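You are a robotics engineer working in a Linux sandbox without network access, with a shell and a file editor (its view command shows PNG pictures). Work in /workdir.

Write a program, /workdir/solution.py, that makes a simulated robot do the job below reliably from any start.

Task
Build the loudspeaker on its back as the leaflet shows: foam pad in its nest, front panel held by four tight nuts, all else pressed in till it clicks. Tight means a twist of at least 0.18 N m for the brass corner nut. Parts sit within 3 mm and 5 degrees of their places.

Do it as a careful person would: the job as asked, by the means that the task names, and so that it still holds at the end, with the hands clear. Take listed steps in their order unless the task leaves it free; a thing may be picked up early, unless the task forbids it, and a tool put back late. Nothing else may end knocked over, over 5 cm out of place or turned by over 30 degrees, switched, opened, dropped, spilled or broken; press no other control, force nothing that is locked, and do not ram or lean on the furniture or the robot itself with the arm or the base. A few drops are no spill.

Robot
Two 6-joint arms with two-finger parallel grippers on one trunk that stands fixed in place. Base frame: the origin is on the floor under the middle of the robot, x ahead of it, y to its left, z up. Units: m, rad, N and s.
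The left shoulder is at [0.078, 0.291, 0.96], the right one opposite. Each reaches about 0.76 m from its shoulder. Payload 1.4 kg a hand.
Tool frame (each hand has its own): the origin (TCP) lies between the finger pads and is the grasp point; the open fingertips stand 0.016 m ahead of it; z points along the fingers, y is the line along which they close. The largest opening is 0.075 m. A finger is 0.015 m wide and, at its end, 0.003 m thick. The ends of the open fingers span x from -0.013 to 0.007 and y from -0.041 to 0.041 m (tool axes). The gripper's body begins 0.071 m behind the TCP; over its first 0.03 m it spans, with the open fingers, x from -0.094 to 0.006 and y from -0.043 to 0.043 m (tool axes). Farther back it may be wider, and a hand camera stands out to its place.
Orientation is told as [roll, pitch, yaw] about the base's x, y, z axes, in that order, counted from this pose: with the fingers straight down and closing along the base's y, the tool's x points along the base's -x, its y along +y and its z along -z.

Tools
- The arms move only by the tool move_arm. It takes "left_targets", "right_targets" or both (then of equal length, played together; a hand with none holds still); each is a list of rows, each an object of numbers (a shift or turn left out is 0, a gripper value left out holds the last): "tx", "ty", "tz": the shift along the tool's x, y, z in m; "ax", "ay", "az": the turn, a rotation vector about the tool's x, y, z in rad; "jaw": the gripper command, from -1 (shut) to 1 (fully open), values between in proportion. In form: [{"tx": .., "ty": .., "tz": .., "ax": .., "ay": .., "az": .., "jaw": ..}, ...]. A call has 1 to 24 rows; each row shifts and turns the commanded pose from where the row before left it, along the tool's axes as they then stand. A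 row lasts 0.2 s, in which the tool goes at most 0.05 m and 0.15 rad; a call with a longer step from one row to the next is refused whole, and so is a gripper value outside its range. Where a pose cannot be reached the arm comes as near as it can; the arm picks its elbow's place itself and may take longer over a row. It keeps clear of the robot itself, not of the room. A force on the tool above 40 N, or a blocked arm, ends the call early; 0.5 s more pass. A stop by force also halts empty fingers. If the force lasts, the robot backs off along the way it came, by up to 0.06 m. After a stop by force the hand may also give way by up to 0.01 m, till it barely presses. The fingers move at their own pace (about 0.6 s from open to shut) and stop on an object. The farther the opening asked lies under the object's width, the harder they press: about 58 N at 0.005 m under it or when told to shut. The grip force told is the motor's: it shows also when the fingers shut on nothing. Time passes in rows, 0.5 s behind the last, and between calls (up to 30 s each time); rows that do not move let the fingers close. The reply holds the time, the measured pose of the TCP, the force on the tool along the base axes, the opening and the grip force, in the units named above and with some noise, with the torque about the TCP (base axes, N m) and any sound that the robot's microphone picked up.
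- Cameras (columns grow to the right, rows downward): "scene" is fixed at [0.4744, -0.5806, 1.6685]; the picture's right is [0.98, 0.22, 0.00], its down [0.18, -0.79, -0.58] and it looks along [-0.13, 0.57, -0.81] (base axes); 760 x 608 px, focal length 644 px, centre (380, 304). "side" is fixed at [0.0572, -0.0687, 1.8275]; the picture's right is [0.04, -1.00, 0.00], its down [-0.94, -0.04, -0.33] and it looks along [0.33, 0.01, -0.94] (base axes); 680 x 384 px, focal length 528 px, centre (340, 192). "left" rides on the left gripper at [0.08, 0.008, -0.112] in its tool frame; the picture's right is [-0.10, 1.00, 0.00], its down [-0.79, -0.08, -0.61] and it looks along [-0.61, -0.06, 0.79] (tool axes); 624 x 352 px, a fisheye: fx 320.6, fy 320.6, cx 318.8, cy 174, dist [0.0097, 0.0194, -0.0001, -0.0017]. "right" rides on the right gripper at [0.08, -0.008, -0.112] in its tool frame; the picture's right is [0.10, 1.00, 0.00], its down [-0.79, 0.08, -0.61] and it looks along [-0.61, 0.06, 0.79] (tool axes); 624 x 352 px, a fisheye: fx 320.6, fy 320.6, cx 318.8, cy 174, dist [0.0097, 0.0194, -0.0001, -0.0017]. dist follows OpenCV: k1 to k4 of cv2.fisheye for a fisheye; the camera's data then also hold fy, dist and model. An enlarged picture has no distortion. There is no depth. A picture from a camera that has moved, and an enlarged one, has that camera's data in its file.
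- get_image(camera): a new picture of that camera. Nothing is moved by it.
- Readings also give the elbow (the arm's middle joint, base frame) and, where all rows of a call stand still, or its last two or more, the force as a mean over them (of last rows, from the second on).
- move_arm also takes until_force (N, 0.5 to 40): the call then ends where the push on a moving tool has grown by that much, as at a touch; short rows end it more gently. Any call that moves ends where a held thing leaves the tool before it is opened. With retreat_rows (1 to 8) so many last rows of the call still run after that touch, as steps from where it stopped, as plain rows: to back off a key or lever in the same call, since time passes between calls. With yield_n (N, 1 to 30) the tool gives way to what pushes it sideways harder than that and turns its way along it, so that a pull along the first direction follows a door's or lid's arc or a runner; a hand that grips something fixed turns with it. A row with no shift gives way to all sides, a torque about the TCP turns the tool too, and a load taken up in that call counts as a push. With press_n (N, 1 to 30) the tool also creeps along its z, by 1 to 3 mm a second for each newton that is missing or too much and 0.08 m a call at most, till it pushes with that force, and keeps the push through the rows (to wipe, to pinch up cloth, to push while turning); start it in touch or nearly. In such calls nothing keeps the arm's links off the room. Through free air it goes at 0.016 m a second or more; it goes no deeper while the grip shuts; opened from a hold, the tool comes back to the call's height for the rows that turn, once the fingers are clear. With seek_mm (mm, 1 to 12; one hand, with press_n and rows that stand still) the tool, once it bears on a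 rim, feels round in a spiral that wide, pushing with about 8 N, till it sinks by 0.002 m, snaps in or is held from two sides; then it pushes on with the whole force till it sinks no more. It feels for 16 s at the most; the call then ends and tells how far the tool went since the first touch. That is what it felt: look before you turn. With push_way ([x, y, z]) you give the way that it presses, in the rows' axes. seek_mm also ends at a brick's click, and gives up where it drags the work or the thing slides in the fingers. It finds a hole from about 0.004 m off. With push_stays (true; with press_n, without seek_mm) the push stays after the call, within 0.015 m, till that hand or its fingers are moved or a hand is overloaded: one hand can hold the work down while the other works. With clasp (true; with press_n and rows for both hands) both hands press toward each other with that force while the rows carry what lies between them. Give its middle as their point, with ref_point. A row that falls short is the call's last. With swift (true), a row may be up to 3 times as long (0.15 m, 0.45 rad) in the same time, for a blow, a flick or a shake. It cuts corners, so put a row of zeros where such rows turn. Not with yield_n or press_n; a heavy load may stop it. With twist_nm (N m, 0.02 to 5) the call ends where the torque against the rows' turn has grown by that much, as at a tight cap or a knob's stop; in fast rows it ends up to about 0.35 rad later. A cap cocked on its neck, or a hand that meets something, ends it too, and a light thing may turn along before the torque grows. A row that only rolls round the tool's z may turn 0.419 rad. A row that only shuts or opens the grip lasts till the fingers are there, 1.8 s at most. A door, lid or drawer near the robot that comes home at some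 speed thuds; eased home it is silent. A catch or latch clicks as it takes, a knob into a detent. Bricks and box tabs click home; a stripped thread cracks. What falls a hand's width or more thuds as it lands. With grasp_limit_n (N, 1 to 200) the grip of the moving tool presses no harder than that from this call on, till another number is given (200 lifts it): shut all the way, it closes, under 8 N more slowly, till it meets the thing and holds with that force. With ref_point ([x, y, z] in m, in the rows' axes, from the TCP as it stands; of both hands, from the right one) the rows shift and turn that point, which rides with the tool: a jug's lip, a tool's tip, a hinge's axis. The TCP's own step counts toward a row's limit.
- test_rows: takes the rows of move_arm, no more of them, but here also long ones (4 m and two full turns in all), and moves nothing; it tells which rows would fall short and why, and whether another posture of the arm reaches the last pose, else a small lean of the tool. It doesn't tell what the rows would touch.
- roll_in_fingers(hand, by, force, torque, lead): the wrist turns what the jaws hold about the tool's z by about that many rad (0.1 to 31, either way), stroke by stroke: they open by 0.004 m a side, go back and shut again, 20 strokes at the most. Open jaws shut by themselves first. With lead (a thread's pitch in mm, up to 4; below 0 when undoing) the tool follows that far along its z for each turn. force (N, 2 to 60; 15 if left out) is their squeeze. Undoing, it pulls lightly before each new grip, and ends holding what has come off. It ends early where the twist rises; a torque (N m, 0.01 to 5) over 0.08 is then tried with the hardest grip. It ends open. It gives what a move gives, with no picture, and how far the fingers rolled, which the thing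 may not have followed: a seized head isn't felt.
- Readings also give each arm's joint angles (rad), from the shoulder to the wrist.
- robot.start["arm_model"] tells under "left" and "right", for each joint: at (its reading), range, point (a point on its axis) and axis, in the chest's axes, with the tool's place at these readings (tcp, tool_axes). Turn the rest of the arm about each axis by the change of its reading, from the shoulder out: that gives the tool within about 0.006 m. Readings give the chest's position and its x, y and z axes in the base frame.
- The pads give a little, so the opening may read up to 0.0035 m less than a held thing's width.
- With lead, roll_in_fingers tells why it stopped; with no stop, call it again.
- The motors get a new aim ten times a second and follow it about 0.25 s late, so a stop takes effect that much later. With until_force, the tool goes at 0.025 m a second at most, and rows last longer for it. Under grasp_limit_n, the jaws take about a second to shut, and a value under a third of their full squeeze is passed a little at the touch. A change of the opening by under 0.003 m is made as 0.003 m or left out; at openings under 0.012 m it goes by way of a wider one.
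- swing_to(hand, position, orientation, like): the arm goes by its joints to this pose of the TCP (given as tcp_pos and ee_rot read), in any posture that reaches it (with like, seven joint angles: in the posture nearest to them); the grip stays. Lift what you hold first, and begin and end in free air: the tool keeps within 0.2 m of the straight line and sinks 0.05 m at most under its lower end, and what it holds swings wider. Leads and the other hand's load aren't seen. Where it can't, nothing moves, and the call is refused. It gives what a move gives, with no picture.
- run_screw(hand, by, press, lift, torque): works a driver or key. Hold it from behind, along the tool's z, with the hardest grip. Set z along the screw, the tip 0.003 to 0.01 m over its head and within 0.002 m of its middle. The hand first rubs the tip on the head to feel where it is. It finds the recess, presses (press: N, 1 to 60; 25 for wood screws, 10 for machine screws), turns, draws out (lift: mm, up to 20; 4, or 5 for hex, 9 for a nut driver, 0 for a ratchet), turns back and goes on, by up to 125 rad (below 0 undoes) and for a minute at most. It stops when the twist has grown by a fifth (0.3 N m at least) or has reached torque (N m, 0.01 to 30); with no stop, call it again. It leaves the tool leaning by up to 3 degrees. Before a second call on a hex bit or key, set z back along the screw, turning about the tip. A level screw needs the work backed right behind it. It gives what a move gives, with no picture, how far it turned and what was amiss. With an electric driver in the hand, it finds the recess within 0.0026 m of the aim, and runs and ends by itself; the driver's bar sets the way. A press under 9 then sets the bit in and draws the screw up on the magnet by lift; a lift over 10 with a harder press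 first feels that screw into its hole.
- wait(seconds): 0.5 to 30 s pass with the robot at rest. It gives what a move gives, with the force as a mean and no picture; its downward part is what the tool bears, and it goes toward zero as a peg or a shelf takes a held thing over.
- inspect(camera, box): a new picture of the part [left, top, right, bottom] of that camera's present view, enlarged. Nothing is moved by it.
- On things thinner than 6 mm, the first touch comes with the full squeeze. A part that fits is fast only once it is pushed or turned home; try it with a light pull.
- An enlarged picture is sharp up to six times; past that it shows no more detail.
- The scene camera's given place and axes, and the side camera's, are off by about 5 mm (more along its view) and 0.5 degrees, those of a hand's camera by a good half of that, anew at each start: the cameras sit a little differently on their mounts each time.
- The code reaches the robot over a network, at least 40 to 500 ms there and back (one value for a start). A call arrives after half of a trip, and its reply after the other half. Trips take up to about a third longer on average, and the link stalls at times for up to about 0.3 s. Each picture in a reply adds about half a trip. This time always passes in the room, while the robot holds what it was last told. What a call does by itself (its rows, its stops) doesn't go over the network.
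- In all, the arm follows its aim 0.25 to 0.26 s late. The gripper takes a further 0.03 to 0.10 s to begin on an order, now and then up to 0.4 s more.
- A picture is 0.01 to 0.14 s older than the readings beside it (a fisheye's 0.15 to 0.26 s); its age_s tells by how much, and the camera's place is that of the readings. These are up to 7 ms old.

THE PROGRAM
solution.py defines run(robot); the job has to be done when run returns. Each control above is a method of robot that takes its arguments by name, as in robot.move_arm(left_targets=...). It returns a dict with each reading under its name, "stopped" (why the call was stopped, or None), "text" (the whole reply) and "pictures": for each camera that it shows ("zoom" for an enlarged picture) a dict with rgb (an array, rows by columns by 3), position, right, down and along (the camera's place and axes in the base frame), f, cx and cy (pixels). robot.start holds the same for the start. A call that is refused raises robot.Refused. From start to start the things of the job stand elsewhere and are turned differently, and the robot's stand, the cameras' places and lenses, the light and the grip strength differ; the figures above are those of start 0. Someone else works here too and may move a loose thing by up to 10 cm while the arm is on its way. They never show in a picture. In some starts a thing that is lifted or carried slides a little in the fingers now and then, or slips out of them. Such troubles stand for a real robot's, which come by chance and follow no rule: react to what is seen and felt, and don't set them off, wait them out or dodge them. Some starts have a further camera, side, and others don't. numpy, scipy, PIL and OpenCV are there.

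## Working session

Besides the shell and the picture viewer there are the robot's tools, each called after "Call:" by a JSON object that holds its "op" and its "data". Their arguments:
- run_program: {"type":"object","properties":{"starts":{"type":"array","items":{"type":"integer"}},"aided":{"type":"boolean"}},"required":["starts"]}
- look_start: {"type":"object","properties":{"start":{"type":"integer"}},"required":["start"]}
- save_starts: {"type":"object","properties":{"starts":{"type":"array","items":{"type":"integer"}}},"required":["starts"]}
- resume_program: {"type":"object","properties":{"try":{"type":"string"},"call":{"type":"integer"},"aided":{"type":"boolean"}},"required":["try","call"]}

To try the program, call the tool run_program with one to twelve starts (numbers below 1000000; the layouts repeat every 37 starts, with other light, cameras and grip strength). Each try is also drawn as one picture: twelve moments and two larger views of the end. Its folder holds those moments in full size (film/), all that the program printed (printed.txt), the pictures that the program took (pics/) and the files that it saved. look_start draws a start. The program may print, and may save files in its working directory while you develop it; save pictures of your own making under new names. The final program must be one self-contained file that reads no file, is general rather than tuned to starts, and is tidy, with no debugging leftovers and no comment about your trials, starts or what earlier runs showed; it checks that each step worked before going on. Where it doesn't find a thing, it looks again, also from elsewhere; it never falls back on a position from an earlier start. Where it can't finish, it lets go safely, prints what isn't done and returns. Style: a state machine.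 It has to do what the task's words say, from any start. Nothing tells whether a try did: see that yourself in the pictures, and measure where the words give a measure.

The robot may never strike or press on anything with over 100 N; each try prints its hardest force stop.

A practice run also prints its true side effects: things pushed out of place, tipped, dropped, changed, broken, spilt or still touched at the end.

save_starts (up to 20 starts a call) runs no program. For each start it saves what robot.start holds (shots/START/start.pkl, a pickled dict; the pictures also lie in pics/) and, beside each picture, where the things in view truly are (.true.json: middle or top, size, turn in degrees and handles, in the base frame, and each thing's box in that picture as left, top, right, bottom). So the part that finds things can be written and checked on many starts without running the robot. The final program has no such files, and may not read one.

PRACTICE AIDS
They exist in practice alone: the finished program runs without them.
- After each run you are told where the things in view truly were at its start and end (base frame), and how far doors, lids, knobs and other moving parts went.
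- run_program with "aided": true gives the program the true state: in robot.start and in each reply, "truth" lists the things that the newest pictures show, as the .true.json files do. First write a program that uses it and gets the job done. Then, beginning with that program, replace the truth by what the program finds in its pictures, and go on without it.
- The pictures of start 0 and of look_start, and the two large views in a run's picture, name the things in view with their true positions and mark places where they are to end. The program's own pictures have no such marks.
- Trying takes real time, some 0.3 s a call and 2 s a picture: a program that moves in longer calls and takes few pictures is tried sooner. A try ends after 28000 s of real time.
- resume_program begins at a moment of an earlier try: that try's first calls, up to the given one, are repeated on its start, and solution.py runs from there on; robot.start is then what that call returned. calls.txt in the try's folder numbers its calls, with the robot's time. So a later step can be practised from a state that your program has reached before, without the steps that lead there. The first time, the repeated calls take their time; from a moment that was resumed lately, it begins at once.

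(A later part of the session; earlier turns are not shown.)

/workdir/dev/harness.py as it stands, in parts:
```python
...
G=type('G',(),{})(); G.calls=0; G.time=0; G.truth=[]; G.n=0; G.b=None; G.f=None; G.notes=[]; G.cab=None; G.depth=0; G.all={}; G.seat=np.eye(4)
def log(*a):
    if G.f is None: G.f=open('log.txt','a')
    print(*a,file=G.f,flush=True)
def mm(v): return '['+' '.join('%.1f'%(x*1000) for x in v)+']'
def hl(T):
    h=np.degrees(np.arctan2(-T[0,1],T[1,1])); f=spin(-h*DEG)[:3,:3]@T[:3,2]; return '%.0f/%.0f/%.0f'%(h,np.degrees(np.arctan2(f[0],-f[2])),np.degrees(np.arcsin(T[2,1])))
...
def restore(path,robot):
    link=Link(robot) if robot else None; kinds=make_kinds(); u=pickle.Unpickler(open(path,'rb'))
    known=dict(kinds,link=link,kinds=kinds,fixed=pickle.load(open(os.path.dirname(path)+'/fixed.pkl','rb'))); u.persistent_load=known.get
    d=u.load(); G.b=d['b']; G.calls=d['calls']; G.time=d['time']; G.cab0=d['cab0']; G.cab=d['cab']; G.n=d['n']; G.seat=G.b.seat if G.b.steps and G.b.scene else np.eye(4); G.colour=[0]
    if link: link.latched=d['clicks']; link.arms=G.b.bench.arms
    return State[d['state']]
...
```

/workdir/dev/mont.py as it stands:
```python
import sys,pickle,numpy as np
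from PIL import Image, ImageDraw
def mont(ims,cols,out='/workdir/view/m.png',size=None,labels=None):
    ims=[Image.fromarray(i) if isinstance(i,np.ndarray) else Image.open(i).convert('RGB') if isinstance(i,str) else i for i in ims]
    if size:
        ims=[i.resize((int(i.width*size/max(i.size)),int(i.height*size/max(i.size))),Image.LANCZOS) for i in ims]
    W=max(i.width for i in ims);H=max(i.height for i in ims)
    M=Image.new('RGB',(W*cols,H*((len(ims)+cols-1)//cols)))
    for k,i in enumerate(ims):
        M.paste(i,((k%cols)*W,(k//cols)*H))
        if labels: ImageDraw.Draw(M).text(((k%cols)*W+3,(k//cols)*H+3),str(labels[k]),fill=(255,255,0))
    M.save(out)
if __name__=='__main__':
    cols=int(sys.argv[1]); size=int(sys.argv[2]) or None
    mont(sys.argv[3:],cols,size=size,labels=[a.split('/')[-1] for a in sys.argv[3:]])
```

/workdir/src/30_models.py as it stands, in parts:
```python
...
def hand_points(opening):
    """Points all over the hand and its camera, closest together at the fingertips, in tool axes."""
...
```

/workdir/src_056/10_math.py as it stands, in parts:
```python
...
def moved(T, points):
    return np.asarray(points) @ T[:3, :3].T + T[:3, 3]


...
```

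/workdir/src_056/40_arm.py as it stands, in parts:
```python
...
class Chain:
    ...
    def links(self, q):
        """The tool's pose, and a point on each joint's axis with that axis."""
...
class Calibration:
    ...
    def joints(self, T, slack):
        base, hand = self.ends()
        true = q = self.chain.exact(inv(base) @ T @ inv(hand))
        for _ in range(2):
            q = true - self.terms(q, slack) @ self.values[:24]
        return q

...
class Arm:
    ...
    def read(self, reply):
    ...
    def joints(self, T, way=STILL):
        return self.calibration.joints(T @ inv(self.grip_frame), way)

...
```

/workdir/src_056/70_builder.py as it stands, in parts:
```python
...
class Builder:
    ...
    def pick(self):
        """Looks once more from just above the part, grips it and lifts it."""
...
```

```bash
cd /workdir && for s in 69 72; do n=$(grep -n "TROUBLE Lost" runs/057_start$s/log.txt | head -1 | cut -d: -f1); m=$(head -$n runs/057_start$s/log.txt | grep -n "^PICK" | tail -1 | cut -d: -f1); sed -n "$((m-1)),$((m+22))p" runs/057_start$s/log.txt | cut -c1-150; echo; done; ls runs/057_start69/my1[23]* runs/057_start72/my1[23]* | sed 's/runs.057_start//' | tr '\n' ' '
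```

```text
   plan nut left 2.3 final 60/-10/-0 -135/-10/0 G [-1.9 0.0 21.5] open [44.5 44.5]
PICK nut c608 t1443 u145 r2797
   see nut l 60/-10/-0 0.47 moved [-2.8 -0.5 -0.2] 0.0deg tilt 0 err [2.8 -1.6 0.2] y104 t0 #120
   trim 60/-10/1 [3.3 0.4 1.6] -> [-1.7 3.2 0.1] 3 calls
   trim 60/-11/0 [-1.7 3.2 0.1] -> [0.7 0.3 0.7] 1 calls
   jaw 0 -> 21.8
   see nut l 60/-11/0 0.41 moved [0.3 -0.1 0.0] 0.3deg tilt 0 err [2.0 -1.2 1.2] y104 t0 #121
INSERT nut c623 t1479 u145 r2827
   held 0.34 [-0.2 1.0 -0.1 -5.1 -9.1 -1.0] w 21.8 err [-2.0 -2.4 0.6] y-91 t1 #122
   cabinet 0.63/308 [2.4 1.9 -0.4] [-3.2 3.4 3.4] total [-37.8 -1.1 6.9] true [-39.0 -3.0 -1570.8] #123
   cabinet 0.63/310 [0.3 0.3 -0.3] [-2.3 2.9 0.1] total [-37.7 -1.0 7.0] true [-39.0 -3.0 -1570.8] #124
   stud 0.00/0 [0.0 0.0 0.0]
   held 0.35 [-0.1 -0.1 -0.4 0.5 -2.8 0.1] w 21.8 err [-2.0 -2.4 -0.1] y-91 t0 #125
   cabinet 0.57/223 [-0.1 -0.7 -0.4] [-1.8 2.2 -1.7] total [-38.1 -2.1 5.3] true [-39.0 -3.0 -1570.8] #126
   peck -135/-10/-1 [0.8 0.5 7.3] lag [3.2 25.6 2.7 19.2 16.6 4.0]
   cabinet 0.58/201 [0.5 0.9 -0.6] [-1.9 1.0 -0.9] total [-37.8 -1.5 4.4] true [-39.0 -3.0 -1570.8] #127
   landed 0.41 off [1.48 0.72 -4.0] tilt 0.7 Fz 5.2 #128
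   peck -135/-11/-1 [4.2 2.4 8.8] lag [2.9 18.1 9.9 20.0 -9.9 3.1]
   cabinet 0.61/188 [-0.9 -2.3 -0.9] [0.2 1.3 11.2] total [-38.2 -2.7 15.5] true [-40.0 -5.0 -1553.3] #129
   landed 0.38 off [6.38 5.58 -2.1] tilt 0.8 Fz 2.9 #130
   peck -135/-11/-1 [3.0 1.9 7.4] lag [4.3 13.6 8.8 22.4 -12.1 3.2]
   cabinet 0.59/194 [-0.3 -0.3 -0.9] [-0.2 2.0 2.6] total [-38.6 -2.7 18.2] true [-40.0 -5.0 -1553.3] #131
   landed 0.41 off [6.18 5.24 -3.5] tilt 1.1 Fz 2.2 #132
   peck -135/-11/-1 [2.5 3.9 9.3] lag [9.3 21.6 3.9 22.0 -21.1 4.9]

   plan nut right 3.0 final 135/-20/-0 -59/-20/0 G [0.3 0.0 21.6] open [44.5 44.5]
PICK nut c588 t1146 u159 r2384
   see nut r 135/-20/0 0.65 moved [0.4 0.1 -0.0] 0.1deg tilt 0 err [-1.2 -0.3 -0.3] y-106 t0 #113
   trim 135/-20/0 [-1.2 1.4 -0.6] -> [-0.1 0.5 0.8] 1 calls
   trim 135/-20/0 [-0.1 0.5 0.8] -> [-0.1 0.5 0.8] 0 calls
   jaw 0 -> 20.5
   see nut r 135/-20/0 0.57 moved [1.2 -1.2 -0.1] 0.5deg tilt 1 err [-1.7 0.7 0.8] y-112 t0 #114
INSERT nut c596 t1158 u159 r2396
   held 0.42 [-0.1 -0.3 0.4 2.2 -2.3 0.8] w 20.5 err [1.8 -0.8 1.3] y54 t1 #115
   cabinet 0.67/286 [-1.5 1.9 0.3] [-2.6 -5.5 0.2] total [-63.7 1.1 17.3] true [-61.0 0.0 -1553.3] #116
   cabinet 0.68/287 [-0.4 0.2 0.3] [-2.7 -5.7 -0.1] total [-63.7 1.0 17.2] true [-61.0 0.0 -1553.3] #117
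   stud 0.00/0 [0.0 0.0 0.0]
   held 0.40 [-1.4 -0.4 1.3 12.5 -71.5 4.3] w 20.5 err [2.4 -0.1 1.3] y54 t2 #118
   cabinet 0.57/209 [-0.7 0.7 0.4] [0.9 -0.6 -1.5] total [-64.4 1.6 15.7] true [-61.0 0.0 -1553.3] #119
   peck -59/-20/-0 [0.0 -1.9 8.7] lag [3.8 38.1 -9.5 11.1 11.6 1.7]
   cabinet 0.64/221 [-6.9 -0.7 -2.7] [-3.0 -16.0 1.1] total [-69.6 0.7 16.8] true [-61.0 0.0 -1553.3] #120
   landed 0.66 off [7.51 -1.00 0.4] tilt 3.9 Fz 1.7 #121
   peck -59/-22/-1 [-4.6 -0.8 9.6] lag [2.9 37.7 -5.6 7.4 13.8 0.5]
   cabinet 0.55/140 [-0.3 0.5 -0.7] [0.0 2.0 -0.4] total [-70.1 1.1 16.4] true [-61.0 0.0 -1553.3] #122
   landed 0.70 off [1.21 0.03 -0.7] tilt 3.5 Fz 2.1 #123
   peck -59/-22/-2 [-4.9 -1.3 9.4] lag [4.0 38.3 -7.0 8.4 12.6 1.5]
   cabinet 0.54/136 [0.4 -0.1 -0.9] [0.5 0.9 -0.8] total [-69.9 0.9 15.6] true [-61.0 0.0 -1553.3] #124
   landed 0.71 off [0.86 -0.27 -0.7] tilt 3.6 Fz 2.0 #125
   peck -59/-22/-2 [-4.9 -0.2 9.4] lag [3.4 37.0 -4.8 11.2 11.4 1.8]

69/my120_nut.jpg 69/my121_nut.jpg 69/my122_held.jpg 69/my123_cab.jpg 69/my124_cab.jpg 69/my125_held.jpg 69/my126_cab.jpg 69/my127_cab.jpg 69/my128_landed.jpg 69/my129_cab.jpg 69/my130_landed.jpg 69/my131_cab.jpg 69/my132_landed.jpg 69/my133_cab.jpg 69/my134_landed.jpg 69/my135_cab.jpg 69/my136_landed.jpg 69/my137_cab.jpg 69/my138_landed.jpg 69/my139_cab.jpg 72/my120_cab.jpg 72/my121_landed.jpg 72/my122_cab.jpg 72/my123_landed.jpg 72/my124_cab.jpg 72/my125_landed.jpg 72/my126_cab.jpg 72/my127_landed.jpg 72/my128_cab.jpg 72/my129_landed.jpg 72/my130_cab.jpg 72/my131_landed.jpg 72/my132_cab.jpg 72/my133_landed.jpg 72/my134_cab.jpg 72/my135_landed.jpg 72/my136_cab.jpg 72/my137_landed.jpg 72/my138_cab.jpg 72/my139_landed.jpg 
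```

```bash
cd /workdir && python3 dev/mont.py 4 400 runs/057_start69/my{124,125,128,130,138,144}* runs/057_start72/my{117,119,120,122,121,147}*; grep -h "^   stud" runs/057_*/log.txt | awk '{split($2,a,"/"); print (a[1]>0.35)?"ok":(a[2]==0?"zero":"low")}' | sort | uniq -c
```

```text
      5 low
     29 ok
     18 zero
```

View /workdir/view/m.png

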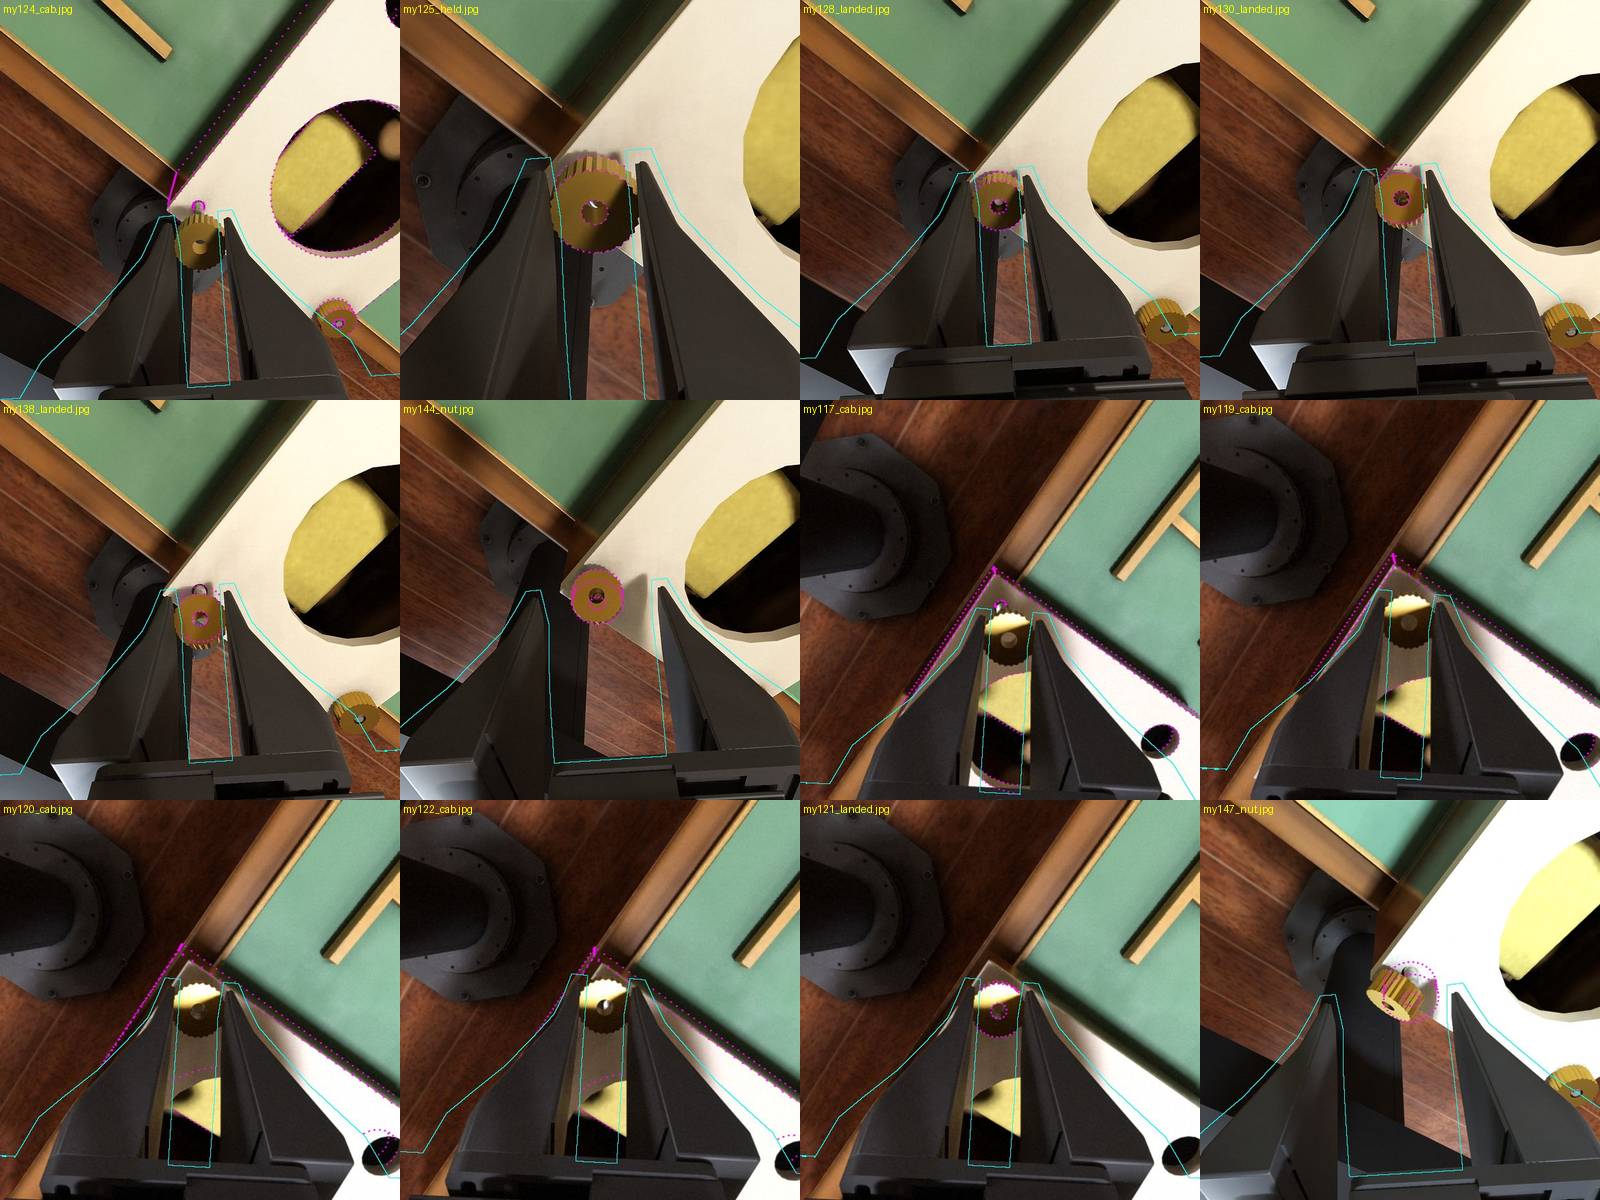

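```bash
cd /workdir && python3 - <<'E'
import re,glob
for f in sorted(glob.glob('runs/05[147]_*/log.txt')):
    state=''
    L=open(f).read().split('\n')
    for i,l in enumerate(L):
        if re.match(r'[A-Z_]+ ',l): state=l.split(' c')[0] if l.split()[1][0]!='c' else ' '.join(l.split()[:2])
        m=re.match(r'   cabinet ([\d.]+)/(\d+) \[(.*?)\] \[(.*?)\] total \[(.*?)\] true \[(.*?)\]',l)
        if m:
            d=[float(x) for x in m[3].split()]; t=[float(x) for x in m[5].split()]; u=[float(x) for x in m[6].split()]
            if 'peck' in L[i-1] and (d[0]**2+d[1]**2)**.5>3: print(f[5:17],state,'JUMP',l[3:130])
        m=re.match(r'   landed ([\d.]+) off \[(.*?)\]',l)
        if m and 'nut' in state:
            d=[float(x) for x in m[2].split()]
            if (d[0]**2+d[1]**2)**.5>3.5: print(f[5:17],state,l[3:60], 'first' if 'landed' not in L[i-3] else '')
E
n=$(grep -n "TROUBLE" runs/057_start65/log.txt | head -1 | cut -d: -f1); sed -n "$((n-16)),$((n+100))p" runs/057_start65/log.txt | grep -v "cabinet \|0 calls" | cut -c1-140
```

```text
051_start155 INSERT nut landed 0.48 off [2.92 -3.03 -6.6] tilt 1.2 Fz 1.2 #186 first
051_start156 INSERT nut landed 0.46 off [-1.97 2.94 -4.6] tilt 1.4 Fz -0.1 #51 
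051_start156 INSERT nut landed 0.47 off [-7.30 5.77 -4.6] tilt 1.5 Fz 1.1 #152 
051_start157 INSERT nut landed 0.36 off [-6.88 -4.20 -4.7] tilt 3.0 Fz -0.1 #148 
051_start158 INSERT nut landed 0.44 off [-7.87 -5.00 -5.8] tilt 2.7 Fz 1.1 #104 first
051_start159 INSERT nut landed 0.56 off [-7.83 4.94 -6.6] tilt 1.8 Fz 1.3 #103 first
051_start159 INSERT nut landed 0.37 off [-8.74 -6.78 -4.4] tilt 1.8 Fz -0.4 #177 
051_start160 INSERT nut landed 0.40 off [3.54 -1.90 -4.8] tilt 0.9 Fz 0.7 #64 first
051_start160 INSERT nut landed 0.61 off [-6.01 3.63 -3.2] tilt 1.8 Fz -0.3 #95 
051_start160 INSERT nut landed 0.37 off [-6.37 -4.25 -5.7] tilt 1.5 Fz -0.3 #167 first
051_start161 INSERT nut landed 0.41 off [3.30 -1.28 -4.5] tilt 1.5 Fz 3.0 #56 first
051_start161 INSERT nut landed 0.49 off [-8.19 5.64 -5.3] tilt 2.2 Fz 0.7 #92 first
051_start161 INSERT nut landed 0.54 off [4.18 -0.42 -4.9] tilt 2.1 Fz 1.7 #128 
051_start162 INSERT nut landed 0.61 off [3.76 -1.90 -3.8] tilt 2.4 Fz 1.7 #59 
051_start162 INSERT nut landed 0.56 off [3.94 -0.52 -3.9] tilt 1.4 Fz -0.3 #127 first
051_start163 INSERT nut landed 0.53 off [3.21 -1.90 -3.6] tilt 2.3 Fz 2.8 #54 first
051_start163 INSERT nut landed 0.53 off [3.74 -0.27 -3.6] tilt 1.3 Fz 2.8 #129 first
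051_start165 INSERT nut landed 0.40 off [-3.07 3.43 -6.0] tilt 2.4 Fz 2.0 #54 first
051_start165 INSERT nut landed 0.61 off [-1.53 -3.32 -1.3] tilt 0.7 Fz 1.4 #95 first
051_start165 INSERT nut landed 0.24 off [-8.62 -8.66 -6.5] tilt 1.8 Fz 1.1 #99 
054_start166 INSERT nut landed 0.51 off [-6.70 5.23 -4.1] tilt 1.7 Fz 1.1 #118 first
054_start166 INSERT nut landed 0.45 off [4.00 -1.14 -4.5] tilt 1.9 Fz 1.4 #155 first
054_start167 INSERT nut landed 0.51 off [3.44 -1.70 -5.4] tilt 1.4 Fz 1.9 #116 first
054_start167 INSERT nut landed 0.46 off [0.59 3.90 -6.1] tilt 0.8 Fz 2.7 #145 first
054_start168 INSERT nut landed 0.48 off [-7.21 5.11 -4.9] tilt 1.0 Fz 1.4 #81 first
054_start168 INSERT nut landed 0.55 off [4.44 -1.25 -6.9] tilt 2.3 Fz 1.8 #122 first
054_start169 INSERT nut landed 0.38 off [-5.76 -3.71 -5.7] tilt 2.6 Fz 0.5 #90 
054_start170 INSERT nut landed 0.55 off [3.77 -1.78 -5.2] tilt 2.7 Fz 1.5 #57 
054_start170 INSERT nut landed 0.39 off [-2.27 4.22 -4.8] tilt 1.2 Fz 2.2 #86 first
054_start170 INSERT nut landed 0.62 off [3.48 -0.49 -5.1] tilt 2.3 Fz -0.2 #115 first
054_start171 INSERT nut landed 0.50 off [-5.31 -3.64 -5.4] tilt 2.0 Fz 1.6 #84 first
054_start171 INSERT nut landed 0.44 off [3.22 -2.71 -5.9] tilt 0.9 Fz 0.4 #148 first
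054_start172 INSERT nut landed 0.57 off [3.15 -1.88 -4.4] tilt 1.8 Fz 2.4 #59 first
054_start172 INSERT nut landed 0.49 off [-6.38 4.16 -5.0] tilt 1.7 Fz 1.7 #89 first
054_start172 INSERT nut landed 0.43 off [-2.76 2.26 -4.6] tilt 1.8 Fz 2.5 #123 first
054_start173 INSERT nut landed 0.47 off [3.96 -2.39 -5.6] tilt 1.1 Fz 1.7 #58 first
054_start173 INSERT nut landed 0.47 off [-7.21 5.43 -4.1] tilt 1.2 Fz 0.8 #88 first
054_start173 INSERT nut landed 0.23 off [-12.16 -8.25 -5.4] tilt 1.7 Fz 1.5 #221 
054_start174 INSERT nut landed 0.38 off [-8.05 -5.07 -5.6] tilt 2.1 Fz 0.2 #92 first
054_start174 INSERT nut landed 0.49 off [3.83 -1.42 -5.7] tilt 1.9 Fz 0.7 #139 
054_start185 INSERT nut JUMP cabinet 0.60/259 [-3.0 2.1 0.1] [1.1 -3.6 8.6] total [-58.0 2.5 18.1] true [-55.0 0.0 -1553.3] #51
054_start187 INSERT nut landed 0.43 off [-7.91 -5.76 -5.4] tilt 2.7 Fz 0.8 #139 first
054_start189 INSERT nut landed 0.57 off [4.51 0.32 -4.9] tilt 1.2 Fz 1.5 #64 
057_start191 INSERT nut landed 0.36 off [-2.56 2.71 -5.5] tilt 2.4 Fz 1.3 #63 first
057_start191 INSERT nut landed 0.30 off [-7.27 -8.65 -5.6] tilt 1.9 Fz 0.4 #98 
057_start191 INSERT nut landed 0.50 off [3.48 -1.14 -4.9] tilt 2.0 Fz 1.2 #136 first
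057_start192 INSERT nut landed 0.47 off [2.41 -2.57 -6.8] tilt 2.1 Fz -0.4 #176 first
057_start32/ INSERT nut landed 0.45 off [-7.29 -8.12 -4.8] tilt 2.0 Fz 1.8 #164 first
057_start64/ INSERT nut landed 0.37 off [-5.29 -6.39 -6.2] tilt 1.9 Fz 0.0 #92 first
057_start64/ INSERT nut landed 0.50 off [4.67 -0.33 -5.8] tilt 1.8 Fz 1.5 #126 
057_start64/ INSERT nut landed 0.58 off [2.82 -3.96 -5.8] tilt 1.1 Fz -0.8 #156 first
057_start65/ INSERT nut JUMP cabinet 0.61/170 [-2.6 6.8 -0.2] [0.5 -2.0 -34.8] total [-1.6 4.2 -33.9] true [-3.0 4.0 -1605.7] #54
057_start65/ INSERT nut landed 0.31 off [6.54 -10.22 -1.2] tilt 3.0 Fz 1.9 #55 
057_start65/ INSERT nut landed 0.30 off [6.21 -9.05 -1.1] tilt 2.5 Fz 1.2 #57 
057_start65/ INSERT nut landed 0.25 off [5.79 -6.03 0.3] tilt 1.6 Fz 1.8 #59 
057_start65/ INSERT nut landed 0.26 off [4.01 -4.62 0.7] tilt 0.6 Fz 2.6 #61 
057_start65/ INSERT nut landed 0.25 off [2.76 -4.18 1.2] tilt 0.4 Fz 0.8 #63 
057_start65/ INSERT nut JUMP cabinet 0.50/244 [-4.7 6.5 -0.3] [-5.0 -0.7 -29.7] total [-5.6 8.1 -62.8] true [-5.0 7.0 -1623.2] #79
057_start65/ INSERT nut landed 0.26 off [9.82 -8.19 -0.7] tilt 3.4 Fz -0.1 #80 
057_start65/ INSERT nut landed 0.23 off [7.82 -8.01 0.4] tilt 2.3 Fz 1.8 #82 
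057_start65/ INSERT nut landed 0.25 off [7.02 -6.52 1.1] tilt 1.5 Fz 1.2 #84 
057_start65/ INSERT nut landed 0.23 off [5.79 -3.92 1.7] tilt 0.4 Fz 1.8 #86 
057_start65/ INSERT nut landed 0.60 off [3.42 -0.93 -4.9] tilt 1.9 Fz 3.3 #165 first
057_start66/ INSERT nut landed 0.46 off [-6.55 4.03 -4.5] tilt 2.4 Fz 1.4 #94 
057_start67/ INSERT nut landed 0.51 off [-5.81 4.26 -4.0] tilt 1.5 Fz 0.9 #99 first
057_start67/ INSERT nut landed 0.83 off [4.91 -2.89 0.7] tilt 0.9 Fz 2.2 #101 
057_start67/ INSERT nut landed 0.53 off [-6.06 3.99 -4.6] tilt 1.6 Fz 0.8 #105 
057_start67/ INSERT nut landed 0.62 off [-3.00 -2.14 -1.1] tilt 1.5 Fz 1.5 #167 first
057_start67/ INSERT nut landed 0.31 off [-4.88 -7.07 -6.3] tilt 1.9 Fz -0.6 #171 
057_start69/ INSERT nut landed 0.38 off [6.38 5.58 -2.1] tilt 0.8 Fz 2.9 #130 
057_start69/ INSERT nut landed 0.41 off [6.18 5.24 -3.5] tilt 1.1 Fz 2.2 #132 
057_start69/ INSERT nut landed 0.41 off [5.23 7.55 -1.6] tilt 1.1 Fz 2.4 #134 
057_start69/ INSERT nut landed 0.41 off [5.59 6.78 -1.8] tilt 1.2 Fz 2.9 #136 
057_start69/ INSERT nut landed 0.33 off [-2.87 -3.06 5.2] tilt 3.5 Fz 9.5 #138 
057_start69/ INSERT nut landed 0.34 off [-0.24 -4.99 4.5] tilt 3.3 Fz 8.8 #140 
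057_start69/ INSERT nut landed 0.44 off [5.22 5.39 -3.1] tilt 1.5 Fz -0.3 #142 
057_start69/ INSERT nut landed 0.17 off [-3.66 2.36 -4.4] tilt 1.2 Fz 3.3 #160 
057_start69/ INSERT nut landed 0.46 off [-11.94 -8.01 -5.1] tilt 1.8 Fz 0.6 #199 
057_start70/ INSERT nut landed 0.38 off [-7.09 -5.49 -7.5] tilt 2.2 Fz 0.6 #94 
057_start71/ INSERT nut landed 0.51 off [-7.69 -5.03 -6.4] tilt 2.1 Fz -0.4 #85 
057_start71/ INSERT nut landed 0.56 off [3.47 -2.05 -4.9] tilt 1.2 Fz 0.6 #122 first
057_start71/ INSERT nut landed 0.46 off [-5.74 -3.28 -5.2] tilt 1.8 Fz -0.1 #163 first
057_start72/ INSERT nut JUMP cabinet 0.64/221 [-6.9 -0.7 -2.7] [-3.0 -16.0 1.1] total [-69.6 0.7 16.8] true [-61.0 0.0 -1553.3] #120
057_start72/ INSERT nut landed 0.66 off [7.51 -1.00 0.4] tilt 3.9 Fz 1.7 #121 first
057_start72/ INSERT nut landed 0.36 off [-6.96 -8.97 -6.2] tilt 2.3 Fz 0.1 #192 
057_start73/ INSERT nut landed 0.44 off [-8.98 -6.41 -5.9] tilt 2.0 Fz 0.5 #163 first
   landed 0.31 off [6.54 -10.22 -1.2] tilt 3.0 Fz 1.9 #55
   peck 150/-22/2 [3.0 -2.2 10.3] lag [-1.2 14.2 -7.0 9.0 -21.3 -3.1]
   landed 0.30 off [6.21 -9.05 -1.1] tilt 2.5 Fz 1.2 #57
   peck 150/-21/1 [3.1 0.4 11.4] lag [0.7 17.8 -6.4 13.2 -23.8 -1.8]
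   landed 0.25 off [5.79 -6.03 0.3] tilt 1.6 Fz 1.8 #59
   peck 149/-20/1 [1.7 1.7 12.0] lag [2.3 20.7 -6.5 12.7 -21.6 -3.1]
   landed 0.26 off [4.01 -4.62 0.7] tilt 0.6 Fz 2.6 #61
   peck 150/-20/0 [1.1 2.7 12.5] lag [3.3 21.2 -6.4 10.6 -24.4 0.2]
   landed 0.25 off [2.76 -4.18 1.2] tilt 0.4 Fz 0.8 #63
   peck 150/-19/0 [-0.6 5.0 12.9] lag [0.7 16.1 -2.2 5.7 -28.7 -1.3]
   landed 0.22 off [2.67 -1.82 1.7] tilt 0.4 Fz 0.3 #65
   TROUBLE Askew('the nut has turned in the fingers')
RECOVER nut c311 t535 u136 r1382
nut: the nut has turned in the fingers
   jaw 0 -> 20.3
SET_DOWN nut c315 t540 u136 r1395
   held 0.46 [0.0 0.0 0.0 0.0 0.0 0.0] w 20.3 err [2.1 1.8 -1.1] y-87 t35 #66
   lower [-41.6 -67.8 -87.3]
   lower [-47.2 -67.1 -87.7]
   jaw 44 -> 44.2
LOOK nut c325 t560 u136 r1436
   see nut r 135/-1/0 0.67 moved [5.3 1.2 0.1] 5.1deg tilt 0 err [-1.6 -1.2 -0.1] y-84 t0 #67
PLAN nut c329 t568 u137 r1444
   plan nut right 4.4 final -1/-35/-0 163/-35/0 G [3.6 0.0 21.1] open [44.5 44.5]
PICK nut c329 t568 u137 r1445
   see nut r -0/-35/-0 0.64 moved [-1.7 -2.0 -0.0] 0.0deg tilt 0 err [0.1 0.8 -0.0] y-84 t0 #68
      ! 335 the right forearm leant on something, up to 17 N | stopped in row 5 (right hand): the arm was blocked; the commanded pose is now
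   TROUBLE Stopped('stopped in row 5 (right hand): the arm was blocked; the commanded pose is now the measured one')
RECOVER nut c335 t580 u137 r1460
nut: stopped in row 5 (right hand): the arm was blocked; the commanded pose is now the measured one
   jaw 56 -> 55.9
SEARCH nut c340 t586 u137 r1478
   stock cpu 0
LOOK nut c355 t607 u138 r1504
   see nut r 135/-1/0 0.69 moved [1.4 0.8 -0.1] 0.0deg tilt 0 err [-1.4 0.0 0.0] y-84 t0 #69
PLAN nut c358 t615 u139 r1512
   plan nut right 3.6 final -1/-35/-0 163/-35/0 G [3.6 0.0 21.1] open [44.5 44.5]
PICK nut c358 t615 u139 r1512
   see nut r -1/-35/-0 0.62 moved [-1.4 -0.7 -0.0] 0.1deg tilt 0 err [0.1 0.8 -0.0] y-84 t0 #70
      ! 364 the right forearm leant on something, up to 15 N
      ! 365 the right forearm leant on something, up to 12 N
   trim -2/-35/1 [1.3 0.0 7.4] -> [0.5 0.7 0.2] 2 calls
   jaw 0 -> 21.7
   see nut r -2/-35/1 0.62 moved [-0.9 -0.0 -0.0] 0.3deg tilt 0 err [1.0 0.9 1.0] y-83 t0 #71
INSERT nut c369 t634 u139 r1554
   held 0.24 [0.2 -0.3 0.2 -0.1 11.7 0.1] w 21.7 err [0.9 -1.7 0.2] y82 t0 #72
   stud 0.00/0 [0.0 0.0 0.0]
   held 0.26 [-0.2 0.1 0.0 -1.7 -6.1 -1.3] w 21.7 err [0.5 -1.5 -0.0] y82 t0 #75
   peck 163/-36/3 [-0.5 -1.3 6.5] lag [-1.4 19.0 -4.3 17.6 16.0 1.2]
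   landed 0.55 off [-0.37 -0.40 -3.7] tilt 2.2 Fz 2.6 #78
   peck 163/-38/3 [4.5 -2.4 10.1] lag [-0.6 11.1 -3.2 13.9 -17.8 2.0]
   landed 0.26 off [9.82 -8.19 -0.7] tilt 3.4 Fz -0.1 #80
   peck 163/-37/3 [2.1 -2.0 10.7] lag [-3.1 14.4 -4.3 8.6 -16.4 -1.2]
   landed 0.23 off [7.82 -8.01 0.4] tilt 2.3 Fz 1.8 #82
   peck 163/-36/2 [1.3 -0.8 11.3] lag [-1.9 13.4 -2.9 6.9 -18.8 -1.7]
   landed 0.25 off [7.02 -6.52 1.1] tilt 1.5 Fz 1.2 #84
   peck 163/-35/1 [0.1 1.9 12.3] lag [-2.9 17.4 -3.0 10.9 -19.8 -1.1]
   landed 0.23 off [5.79 -3.92 1.7] tilt 0.4 Fz 1.8 #86
   peck 163/-34/0 [-2.2 3.9 11.0] lag [-1.3 15.8 -2.5 16.2 -11.0 -2.2]
   landed 0.20 off [2.19 -1.65 0.4] tilt 1.5 Fz 2.9 #88
   TROUBLE Askew('the nut has turned in the fingers')
RECOVER nut c390 t671 u145 r1637
nut: the nut has turned in the fingers
   jaw 0 -> 20.3
SET_DOWN nut c394 t677 u145 r1651
   held 0.08 [2.0 -0.5 -4.0 0.0 -39.4 -0.6] w 20.3 err [0.4 2.2 -5.8] y-69 t32 #89
      ! 399 the right forearm leant on something, up to 6 N
   TROUBLE OutOfReach("a pose is out of the arm's reach")
RECOVER nut c402 t692 u146 r1680
nut: a pose is out of the arm's reach
   jaw 0 -> 20.3
SET_DOWN nut c406 t698 u146 r1693
   held 0.47 [0.0 -0.1 -0.2 0.1 -10.4 -0.1] w 20.3 err [-0.4 2.8 -5.7] y-68 t29 #90
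      ! 411 the right forearm leant on something, up to 8 N
      ! 413 the right forearm leant on something, up to 5 N
      ! 414 the right forearm leant on something, up to 5 N
   TROUBLE OutOfReach("a pose is out of the arm's reach")
RECOVER nut c414 t709 u146 r1720
nut: a pose is out of the arm's reach
      ! 415 the right forearm leant on something, up to 5 N
      ! 416 the right forearm leant on something, up to 4 N
   jaw 0 -> 20.3
      ! 417 the right forearm leant on something, up to 4 N
SET_DOWN nut c418 t714 u146 r1735
   held 0.38 [0.0 0.0 0.0 0.0 0.0 0.0] w 20.3 err [-0.5 1.8 -5.1] y-68 t26 #91
      ! 424 the right forearm leant on something, up to 19 N
   lower [-43.7 -74.9 -85.9]
      ! 425 the right forearm leant on something, up to 19 N
   lower [-43.9 -75.4 -85.1]
      ! 426 the right forearm leant on something, up to 18 N
      ! 427 the right forearm leant on something, up to 8 N
   jaw 44 -> 44.2
      ! 428 the right forearm leant on something, up to 7 N
LOOK nut c428 t730 u146 r1783
   see nut r 135/-1/-0 0.65 moved [0.4 2.8 0.0] 2.8deg tilt 0 err [-1.1 -0.9 -0.1] y-64 t0 #93
PLAN nut c436 t746 u147 r1799
   plan nut right 6.5 final -0/0/-0 146/0/0 G [2.0 0.0 21.0] open [44.5 44.5]
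PICK nut c436 t746 u148 r1799
   see nut r -0/-0/-0 0.00 moved [0.0 0.0 0.0] 0.0deg tilt 0 err [27.9 -18.9 -0.1] y-64 t0 #94
LOOK nut c440 t754 u148 r1808
   see nut r 135/-1/0 0.02 moved [0.0 0.0 0.0] 0.0deg tilt 0 err [38.9 -67.9 -0.1] y-90 t0 #95
```

```bash
cd /workdir && grep -c "leant" runs/0[45]*/log.txt | grep -v ":0"; python3 - <<'E'
import re,glob
rows=[]
for f in sorted(glob.glob('runs/04[4-9]_*/log.txt')+glob.glob('runs/05*/log.txt')):
    L=open(f).read().split('\n')
    for i,l in enumerate(L):
        if l.startswith('INSERT nut'):
            j=i+1; hs=[]; low=''
            while j<len(L) and L[j].startswith(' '):
                m=re.match(r'   landed ([\d.]+) off \[(.*?)\] tilt \S+ Fz (\S+)',L[j])
                if m: hs.append((m[2].split(),m[3]))
                if L[j].startswith('   peck'): pk=L[j].split('[')[1].split(']')[0].split()[2]; lean=L[j].split()[1]
                if L[j].startswith('   lower'): low='sank %.1f'%(float(pk)-float(L[j].split()[-1][:-1]))
                j+=1
            if not hs: continue
            out=L[j].split()[0] if j<len(L) and L[j] else ''
            k=j+1
            while k<len(L) and L[k].startswith(' '):
                m=re.match(r'   nut .* t(\d+) at \[(.*?)\]',L[k])
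                if m: out='t%s z%s'%(m[1],m[2].split()[2]); break
                k+=1
            rows.append((float(hs[0][0][2]),f[5:17],lean,' '.join(h[0][2] for h in hs),'xy',hs[0][0][:2],'Fz',hs[0][1],low,out))
print(len(rows))
import numpy as np
print(np.histogram([r[0] for r in rows],np.arange(-8,4,.5)))
for r in sorted(rows):
    if -4.2<r[0]<-1.7: print(*r[1:])
E
grep -n "leant" -B3 -A6 src/40_arm.py; sed -n 383,425p src/40_arm.py
```

```text
runs/041_start0/log.txt:5
runs/057_start65/log.txt:15
325
(array([ 1,  4,  9, 15, 37, 38, 57, 34, 11,  2,  3,  6, 12, 15, 20, 22, 20,
       12,  6,  0,  1,  0,  0]), array([-8. , -7.5, -7. , -6.5, -6. , -5.5, -5. , -4.5, -4. , -3.5, -3. ,
       -2.5, -2. , -1.5, -1. , -0.5,  0. ,  0.5,  1. ,  1.5,  2. ,  2.5,
        3. ,  3.5]))
044_start12/ -60/-10/-0 -4.1 xy ['-0.96', '1.06'] Fz 1.7  t0 z105.5
044_start25/ 46/24/-0 -4.1 xy ['-4.54', '-5.84'] Fz 1.3  t0 z105.5
047_start111 151/-0/1 -4.1 xy ['4.10', '-1.92'] Fz 1.2  t0 z105.5
047_start124 163/-2/1 -4.1 xy ['3.10', '-0.58'] Fz 0.0  t0 z105.5
054_start166 -32/29/0 -4.1 xy ['-6.70', '5.23'] Fz 1.1 sank 0.1 t0 z105.5
054_start173 -28/31/-0 -4.1 xy ['-7.21', '5.43'] Fz 0.8 sank -0.1 t0 z105.5
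057_start72/ 76/-26/1 -4.1 xy ['0.04', '-1.44'] Fz 2.8 sank -0.1 t0 z105.5
051_start160 -60/-10/-0 -4.0 xy ['-0.72', '0.53'] Fz 0.3  t0 z105.5
057_start67/ -29/25/0 -4.0 0.7 0.5 -4.6 xy ['-5.81', '4.26'] Fz 0.9 sank 0.0 t0 z105.5
057_start69/ -135/-10/-1 -4.0 -2.1 -3.5 -1.6 -1.8 5.2 4.5 -3.1 xy ['1.48', '0.72'] Fz 5.2 sank 1.8 t41 z107.5
051_start162 166/1/1 -3.9 xy ['3.94', '-0.52'] Fz -0.3  t0 z105.5
055_start186 150/-20/-1 -3.9 -3.7 1.4 -3.9 xy ['1.22', '-0.71'] Fz 0.5 sank 0.2 t0 z105.5
046_start97/ -61/1/-2 -3.8 xy ['-1.66', '2.36'] Fz 2.7  t0 z105.5
057_start65/ 163/-34/0 -3.7 -0.7 0.4 1.1 1.7 0.4 xy ['-0.37', '-0.40'] Fz 2.6  RECOVER
048_start122 61/-11/1 -3.6 xy ['-0.60', '-1.17'] Fz 0.8  t0 z105.5
051_start163 149/0/1 -3.6 xy ['3.21', '-1.90'] Fz 2.8  t0 z105.5
051_start163 168/0/1 -3.6 xy ['3.74', '-0.27'] Fz 2.8  t0 z105.5
057_start69/ -134/-18/-2 -3.6 -3.6 1.6 1.1 -3.6 xy ['0.59', '0.51'] Fz 1.7 sank -0.1 t0 z105.5
047_start93/ 120/-1/2 -3.5 xy ['1.80', '-2.73'] Fz 4.7  t0 z105.5
048_start126 -88/-21/-1 -3.1 xy ['-0.90', '1.81'] Fz 1.4  t90 z105.5
057_start65/ 150/-19/0 -2.8 -1.2 -1.1 0.3 0.7 1.2 1.7 xy ['1.41', '0.14'] Fz 2.5  RECOVER
047_start100 29/24/-1 -2.7 -7.6 xy ['-3.58', '-1.82'] Fz 3.4  t0 z105.5
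057_start73/ -60/-20/-1 -2.6 -2.6 -3.0 -3.7 -4.2 -7.4 xy ['0.27', '1.24'] Fz 1.8 sank -0.2 t0 z105.5
048_start122 166/-9/1 -2.5 -4.2 xy ['1.48', '-0.59'] Fz -0.1  t0 z105.5
048_start135 -89/-9/-1 -2.4 -6.3 xy ['-0.57', '1.02'] Fz 1.6  t0 z105.5
047_start117 -90/-15/-1 -2.3 -2.5 -6.8 xy ['-0.38', '0.18'] Fz -0.4  t0 z105.5
048_start126 -164/-19/0 -2.3 -7.0 xy ['-0.22', '1.44'] Fz 1.3  t180 z105.5
053_start160 31/29/-1 -2.2 -1.4 -0.9 -1.6 -4.2 xy ['-1.11', '-1.52'] Fz 0.1  FINISH
047_start112 164/0/1 -2.1 -1.6 -1.8 -5.1 xy ['1.54', '-0.60'] Fz 0.6  t0 z105.5
046_start100 30/24/-1 -1.9 -7.1 xy ['-2.26', '-1.29'] Fz 2.4  t0 z105.5
057_start69/ -30/23/-0 -1.9 -4.4 xy ['1.73', '-0.84'] Fz 6.1 sank 0.0 t0 z105.5
057_start70/ -93/-5/-0 -1.9 -7.3 xy ['-1.82', '0.91'] Fz 1.7 sank -0.6 t0 z105.5
046_start100 -75/-29/-3 -1.8 -3.3 xy ['-1.95', '0.34'] Fz 1.5  t0 z5.5
057_start70/ 28/29/-1 -1.8 -2.0 -2.1 -7.5 xy ['-2.18', '-0.38'] Fz 4.1 sank -0.2 t0 z105.5
    def lower(self, point, depth):
        """Lowers the hand by the shoulder alone, which leaves the wrist at rest."""
        step = np.zeros(6)
        step[LIFT] = -depth / self.rates(point)[2, LIFT]
        self.follow([self.q + step], pace=0.1, free=False)

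    def rub(self, point, move, angle, force, drag):
        """Slides a point of the hand sideways against a drag (N), while it bears down with a light force."""
        step = self.fine_step(point, move, angle)[0]
        step[LIFT] = 0
        way = np.sign(step)
        way[LIFT] = -np.sign(self.rates(point)[2, LIFT])
        base, pull = self.q + self.lead(way) + self.bearing(-Z * force, point), self.bearing(drag * unit(move), point)
        self.play([base + pull / 2 - 0.3 * np.sign(step) * self.play_width, base + pull + step / 2, base + pull + step], rest=1)

    def haul(self, T, way, force):
        """Moves toward T against a friction of about this force along `way`; returns a better guess of that friction."""
        aim = self.joints(T) + self.bearing(force * way)
        self.play([aim + self.lead(np.sign(aim - self.q))], rest=1, pace=0.2)
        give = way @ self.rates(np.zeros(3))[:3] @ self.bearing(way)
        return np.clip(force + 0.7 * (T - self.T)[:3, 3] @ way / give, 0, 18)

    def push(self, point, force):
        """Pushes straight down at a point of the hand."""
        ahead = self.bearing(-Z * force, point)
        aim = self.q + ahead + self.lead(np.sign(ahead) * (np.abs(ahead) > 0.004))
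        self.play([(self.aim + aim) / 2, aim], rest=1)

    def relax(self):
        self.play([self.q + self.lead(STILL)], rest=1, pace=0.3)

    def set_opening(self, opening, **options):
        self.play([self.aim], opening=opening, **options)

    def look(self, zoom="normal", at=None):
        """A picture from the hand's camera, centred on a point if one is given."""
        f, cx, cy, size = self.lens
        hand, middle = self.calibration.true(self.q, self.way), np.array([cx, cy])
        if at is not None:
            c = moved(inv(hand @ self.camera), at)
            middle = middle + f * unit(c[:2]) * np.arctan2(np.linalg.norm(c[:2]), c[2])
        half = np.array([ZOOMS[zoom], 60])
        middle = np.clip(middle, half, size - half)
```

```bash
cd /workdir/dev && export OMP_NUM_THREADS=1 && grep -n "def fit_hard" -A16 ../src/20_vision.py && cat > t33.py <<'E'
from harness import *
def dist(arm,q):
    T,p,a=arm.chain.links(q); pts=moved(T,hand_points(.04))[:-24]
    out=[]
    for e,w in ((p[1],p[2]),(p[2],p[3])):
        s=np.clip((pts-e)@(w-e)/((w-e)@(w-e)),0,1); d=np.linalg.norm(pts-e-np.outer(s,w-e),axis=1); i=d.argmin()
        out.append((round(d[i]*1000),round(s[i],2),mm(moved(inv(T),pts[i]))))
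    return out
rows=[]
for d in sorted(glob.glob('/workdir/runs/05[47]_*')):
    for ck in sorted(glob.glob(d+'/ck*.pkl')):
        pass
    L=open(d+'/log.txt').read().split('\n')
    for i,l in enumerate(L):
        if l.startswith('PICK'):
            c=int(l.split()[2][1:]); st=restore(d+'/ck%04d.pkl'%c,None); mv=G.b.move
            if st is not State.PICK: continue
            j=i+1
            while L[j].startswith(' '): j+=1
            bad=any('leant' in x or 'OutOfReach' in x for x in L[i:j])
            for name,T in (('pick',mv.pick.T),('place',mv.place.T)):
                q=mv.arm.joints(T); r=dist(mv.arm,q)
                rows.append((r[1][0],d[-8:],l[5:18],name,hl(T),q.round(2),r,'BAD' if bad and name=='pick' else ''))
rows.sort(key=lambda r:r[0])
for r in rows[:14]+[r for r in rows[14:] if r[-1]]: print(*r)
print(len(rows))
E
python3 t33.py
```

```text
299:def fit_hard(views, parts, pivot, twists, blockers=(), enough=0.68, tries=45):
300-    """As fit, but begins anew from other places till the outlines lie well."""
301-    best = fit(views, parts, pivot, twists, blockers)
302-    for attempt in range(tries):
303-        if best.score > enough:
304-            break
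305-        twist = twists @ RNG.normal(size=twists.shape[1])
306-        start = pose(turn(twist[3:]), pivot + twist[:3]) @ shift(-pivot) if attempt % 3 else best.move
307-        found = fit(views, [(shape, start @ T) for shape, T in parts], pivot, twists, blockers)
308-        if found.score > best.score and found.count > best.count / 2:
309-            best = found._replace(move=found.move @ start)
310-    return best
84 start187 capacitor c12 pick 72/-36/-15 [-0.58  1.2   0.97  1.34  1.02  0.47] [(147, np.float64(1.0), '[110.0 24.0 -126.0]'), (84, np.float64(0.5), '[86.0 24.0 -145.0]')] 
84 _start32 tube c1032 t2 place -78/-60/0 [0.36 0.93 1.35 0.65 0.51 1.83] [(257, np.float64(1.0), '[86.0 -24.0 -145.0]'), (84, np.float64(1.0), '[15.0 -14.0 -118.0]')] 
92 start171 capacitor c12 place -90/-50/0 [-0.69  1.    1.5   1.2   0.92  0.68] [(167, np.float64(0.87), '[110.0 -24.0 -126.0]'), (92, np.float64(0.57), '[86.0 -24.0 -145.0]')] 
93 start173 capacitor c12 place 120/-50/0 [-0.62  0.77  1.95  0.5   0.65  1.39] [(225, np.float64(0.78), '[86.0 24.0 -145.0]'), (93, np.float64(1.0), '[15.0 -14.0 -118.0]')] 
95 start171 tube c834 t17 place -76/-50/0 [0.11 0.69 1.64 0.87 0.68 1.37] [(226, np.float64(1.0), '[86.0 -24.0 -145.0]'), (95, np.float64(1.0), '[15.0 14.0 -118.0]')] 
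97 _start70 capacitor c15 place 105/-50/0 [-0.38  0.73  2.05  0.57  0.71  1.4 ] [(224, np.float64(0.71), '[86.0 24.0 -145.0]'), (97, np.float64(1.0), '[15.0 -14.0 -118.0]')] 
99 start168 tube c972 t19 place -77/-45/0 [0.23 0.75 1.47 0.85 0.75 1.56] [(250, np.float64(1.0), '[86.0 -24.0 -145.0]'), (99, np.float64(1.0), '[15.0 4.7 -118.0]')] 
99 start191 capacitor c20 place 120/-50/0 [-0.52  0.6   2.31  0.25  0.74  1.58] [(224, np.float64(0.52), '[86.0 24.0 -145.0]'), (99, np.float64(1.0), '[15.0 4.7 -118.0]')] 
99 _start32 tube c1084 t2 place -75/-45/0 [0.28 0.69 1.98 0.5  0.75 1.56] [(247, np.float64(0.8), '[86.0 -24.0 -145.0]'), (99, np.float64(1.0), '[15.0 4.7 -118.0]')] 
100 start170 capacitor c12 place 150/-45/0 [-1.17  0.67  2.17  0.44  0.77  1.42] [(224, np.float64(0.58), '[86.0 24.0 -145.0]'), (100, np.float64(1.0), '[15.0 -4.7 -118.0]')] 
100 start191 tube c1007 t2 place -80/-45/0 [0.23 0.7  1.57 0.77 0.77 1.59] [(254, np.float64(1.0), '[86.0 -24.0 -145.0]'), (100, np.float64(1.0), '[15.0 -4.7 -118.0]')] 
100 _start64 capacitor c12 place 135/-45/0 [-1.    0.71  2.08  0.56  0.77  1.37] [(224, np.float64(0.65), '[86.0 24.0 -145.0]'), (100, np.float64(1.0), '[15.0 -14.0 -118.0]')] 
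100 _start71 capacitor c13 place 135/-45/0 [-0.82  0.58  2.31  0.21  0.77  1.5 ] [(219, np.float64(0.48), '[86.0 24.0 -145.0]'), (100, np.float64(1.0), '[15.0 -4.7 -118.0]')] 
101 start174 capacitor c16 place 135/-45/0 [-0.77  0.62  2.27  0.25  0.78  1.59] [(234, np.float64(0.55), '[86.0 24.0 -145.0]'), (101, np.float64(1.0), '[15.0 4.7 -118.0]')] 
125 _start65 nut c329 t568 pick -1/-35/-0 [0.4  0.66 2.07 1.02 1.29 0.42] [(110, np.float64(0.34), '[110.0 -24.0 -126.0]'), (125, np.float64(0.63), '[86.0 -12.0 -145.0]')] BAD
125 _start65 nut c358 t615 pick -1/-35/-0 [0.4  0.66 2.08 1.02 1.3  0.42] [(109, np.float64(0.34), '[110.0 -24.0 -126.0]'), (125, np.float64(0.63), '[86.0 -12.0 -145.0]')] BAD
126 start189 capacitor c12 pick 83/-10/15 [0.54 0.22 2.53 0.57 1.29 2.  ] [(142, np.float64(0.0), '[-96.0 45.0 -103.0]'), (126, np.float64(1.0), '[15.0 4.7 -118.0]')] BAD
134 _start66 crossover c57 pick 45/-3/-15 [0.77 0.09 2.61 0.14 1.51 1.51] [(200, np.float64(0.0), '[10.0 45.0 -103.0]'), (134, np.float64(1.0), '[15.0 -4.7 -118.0]')] BAD
834
```

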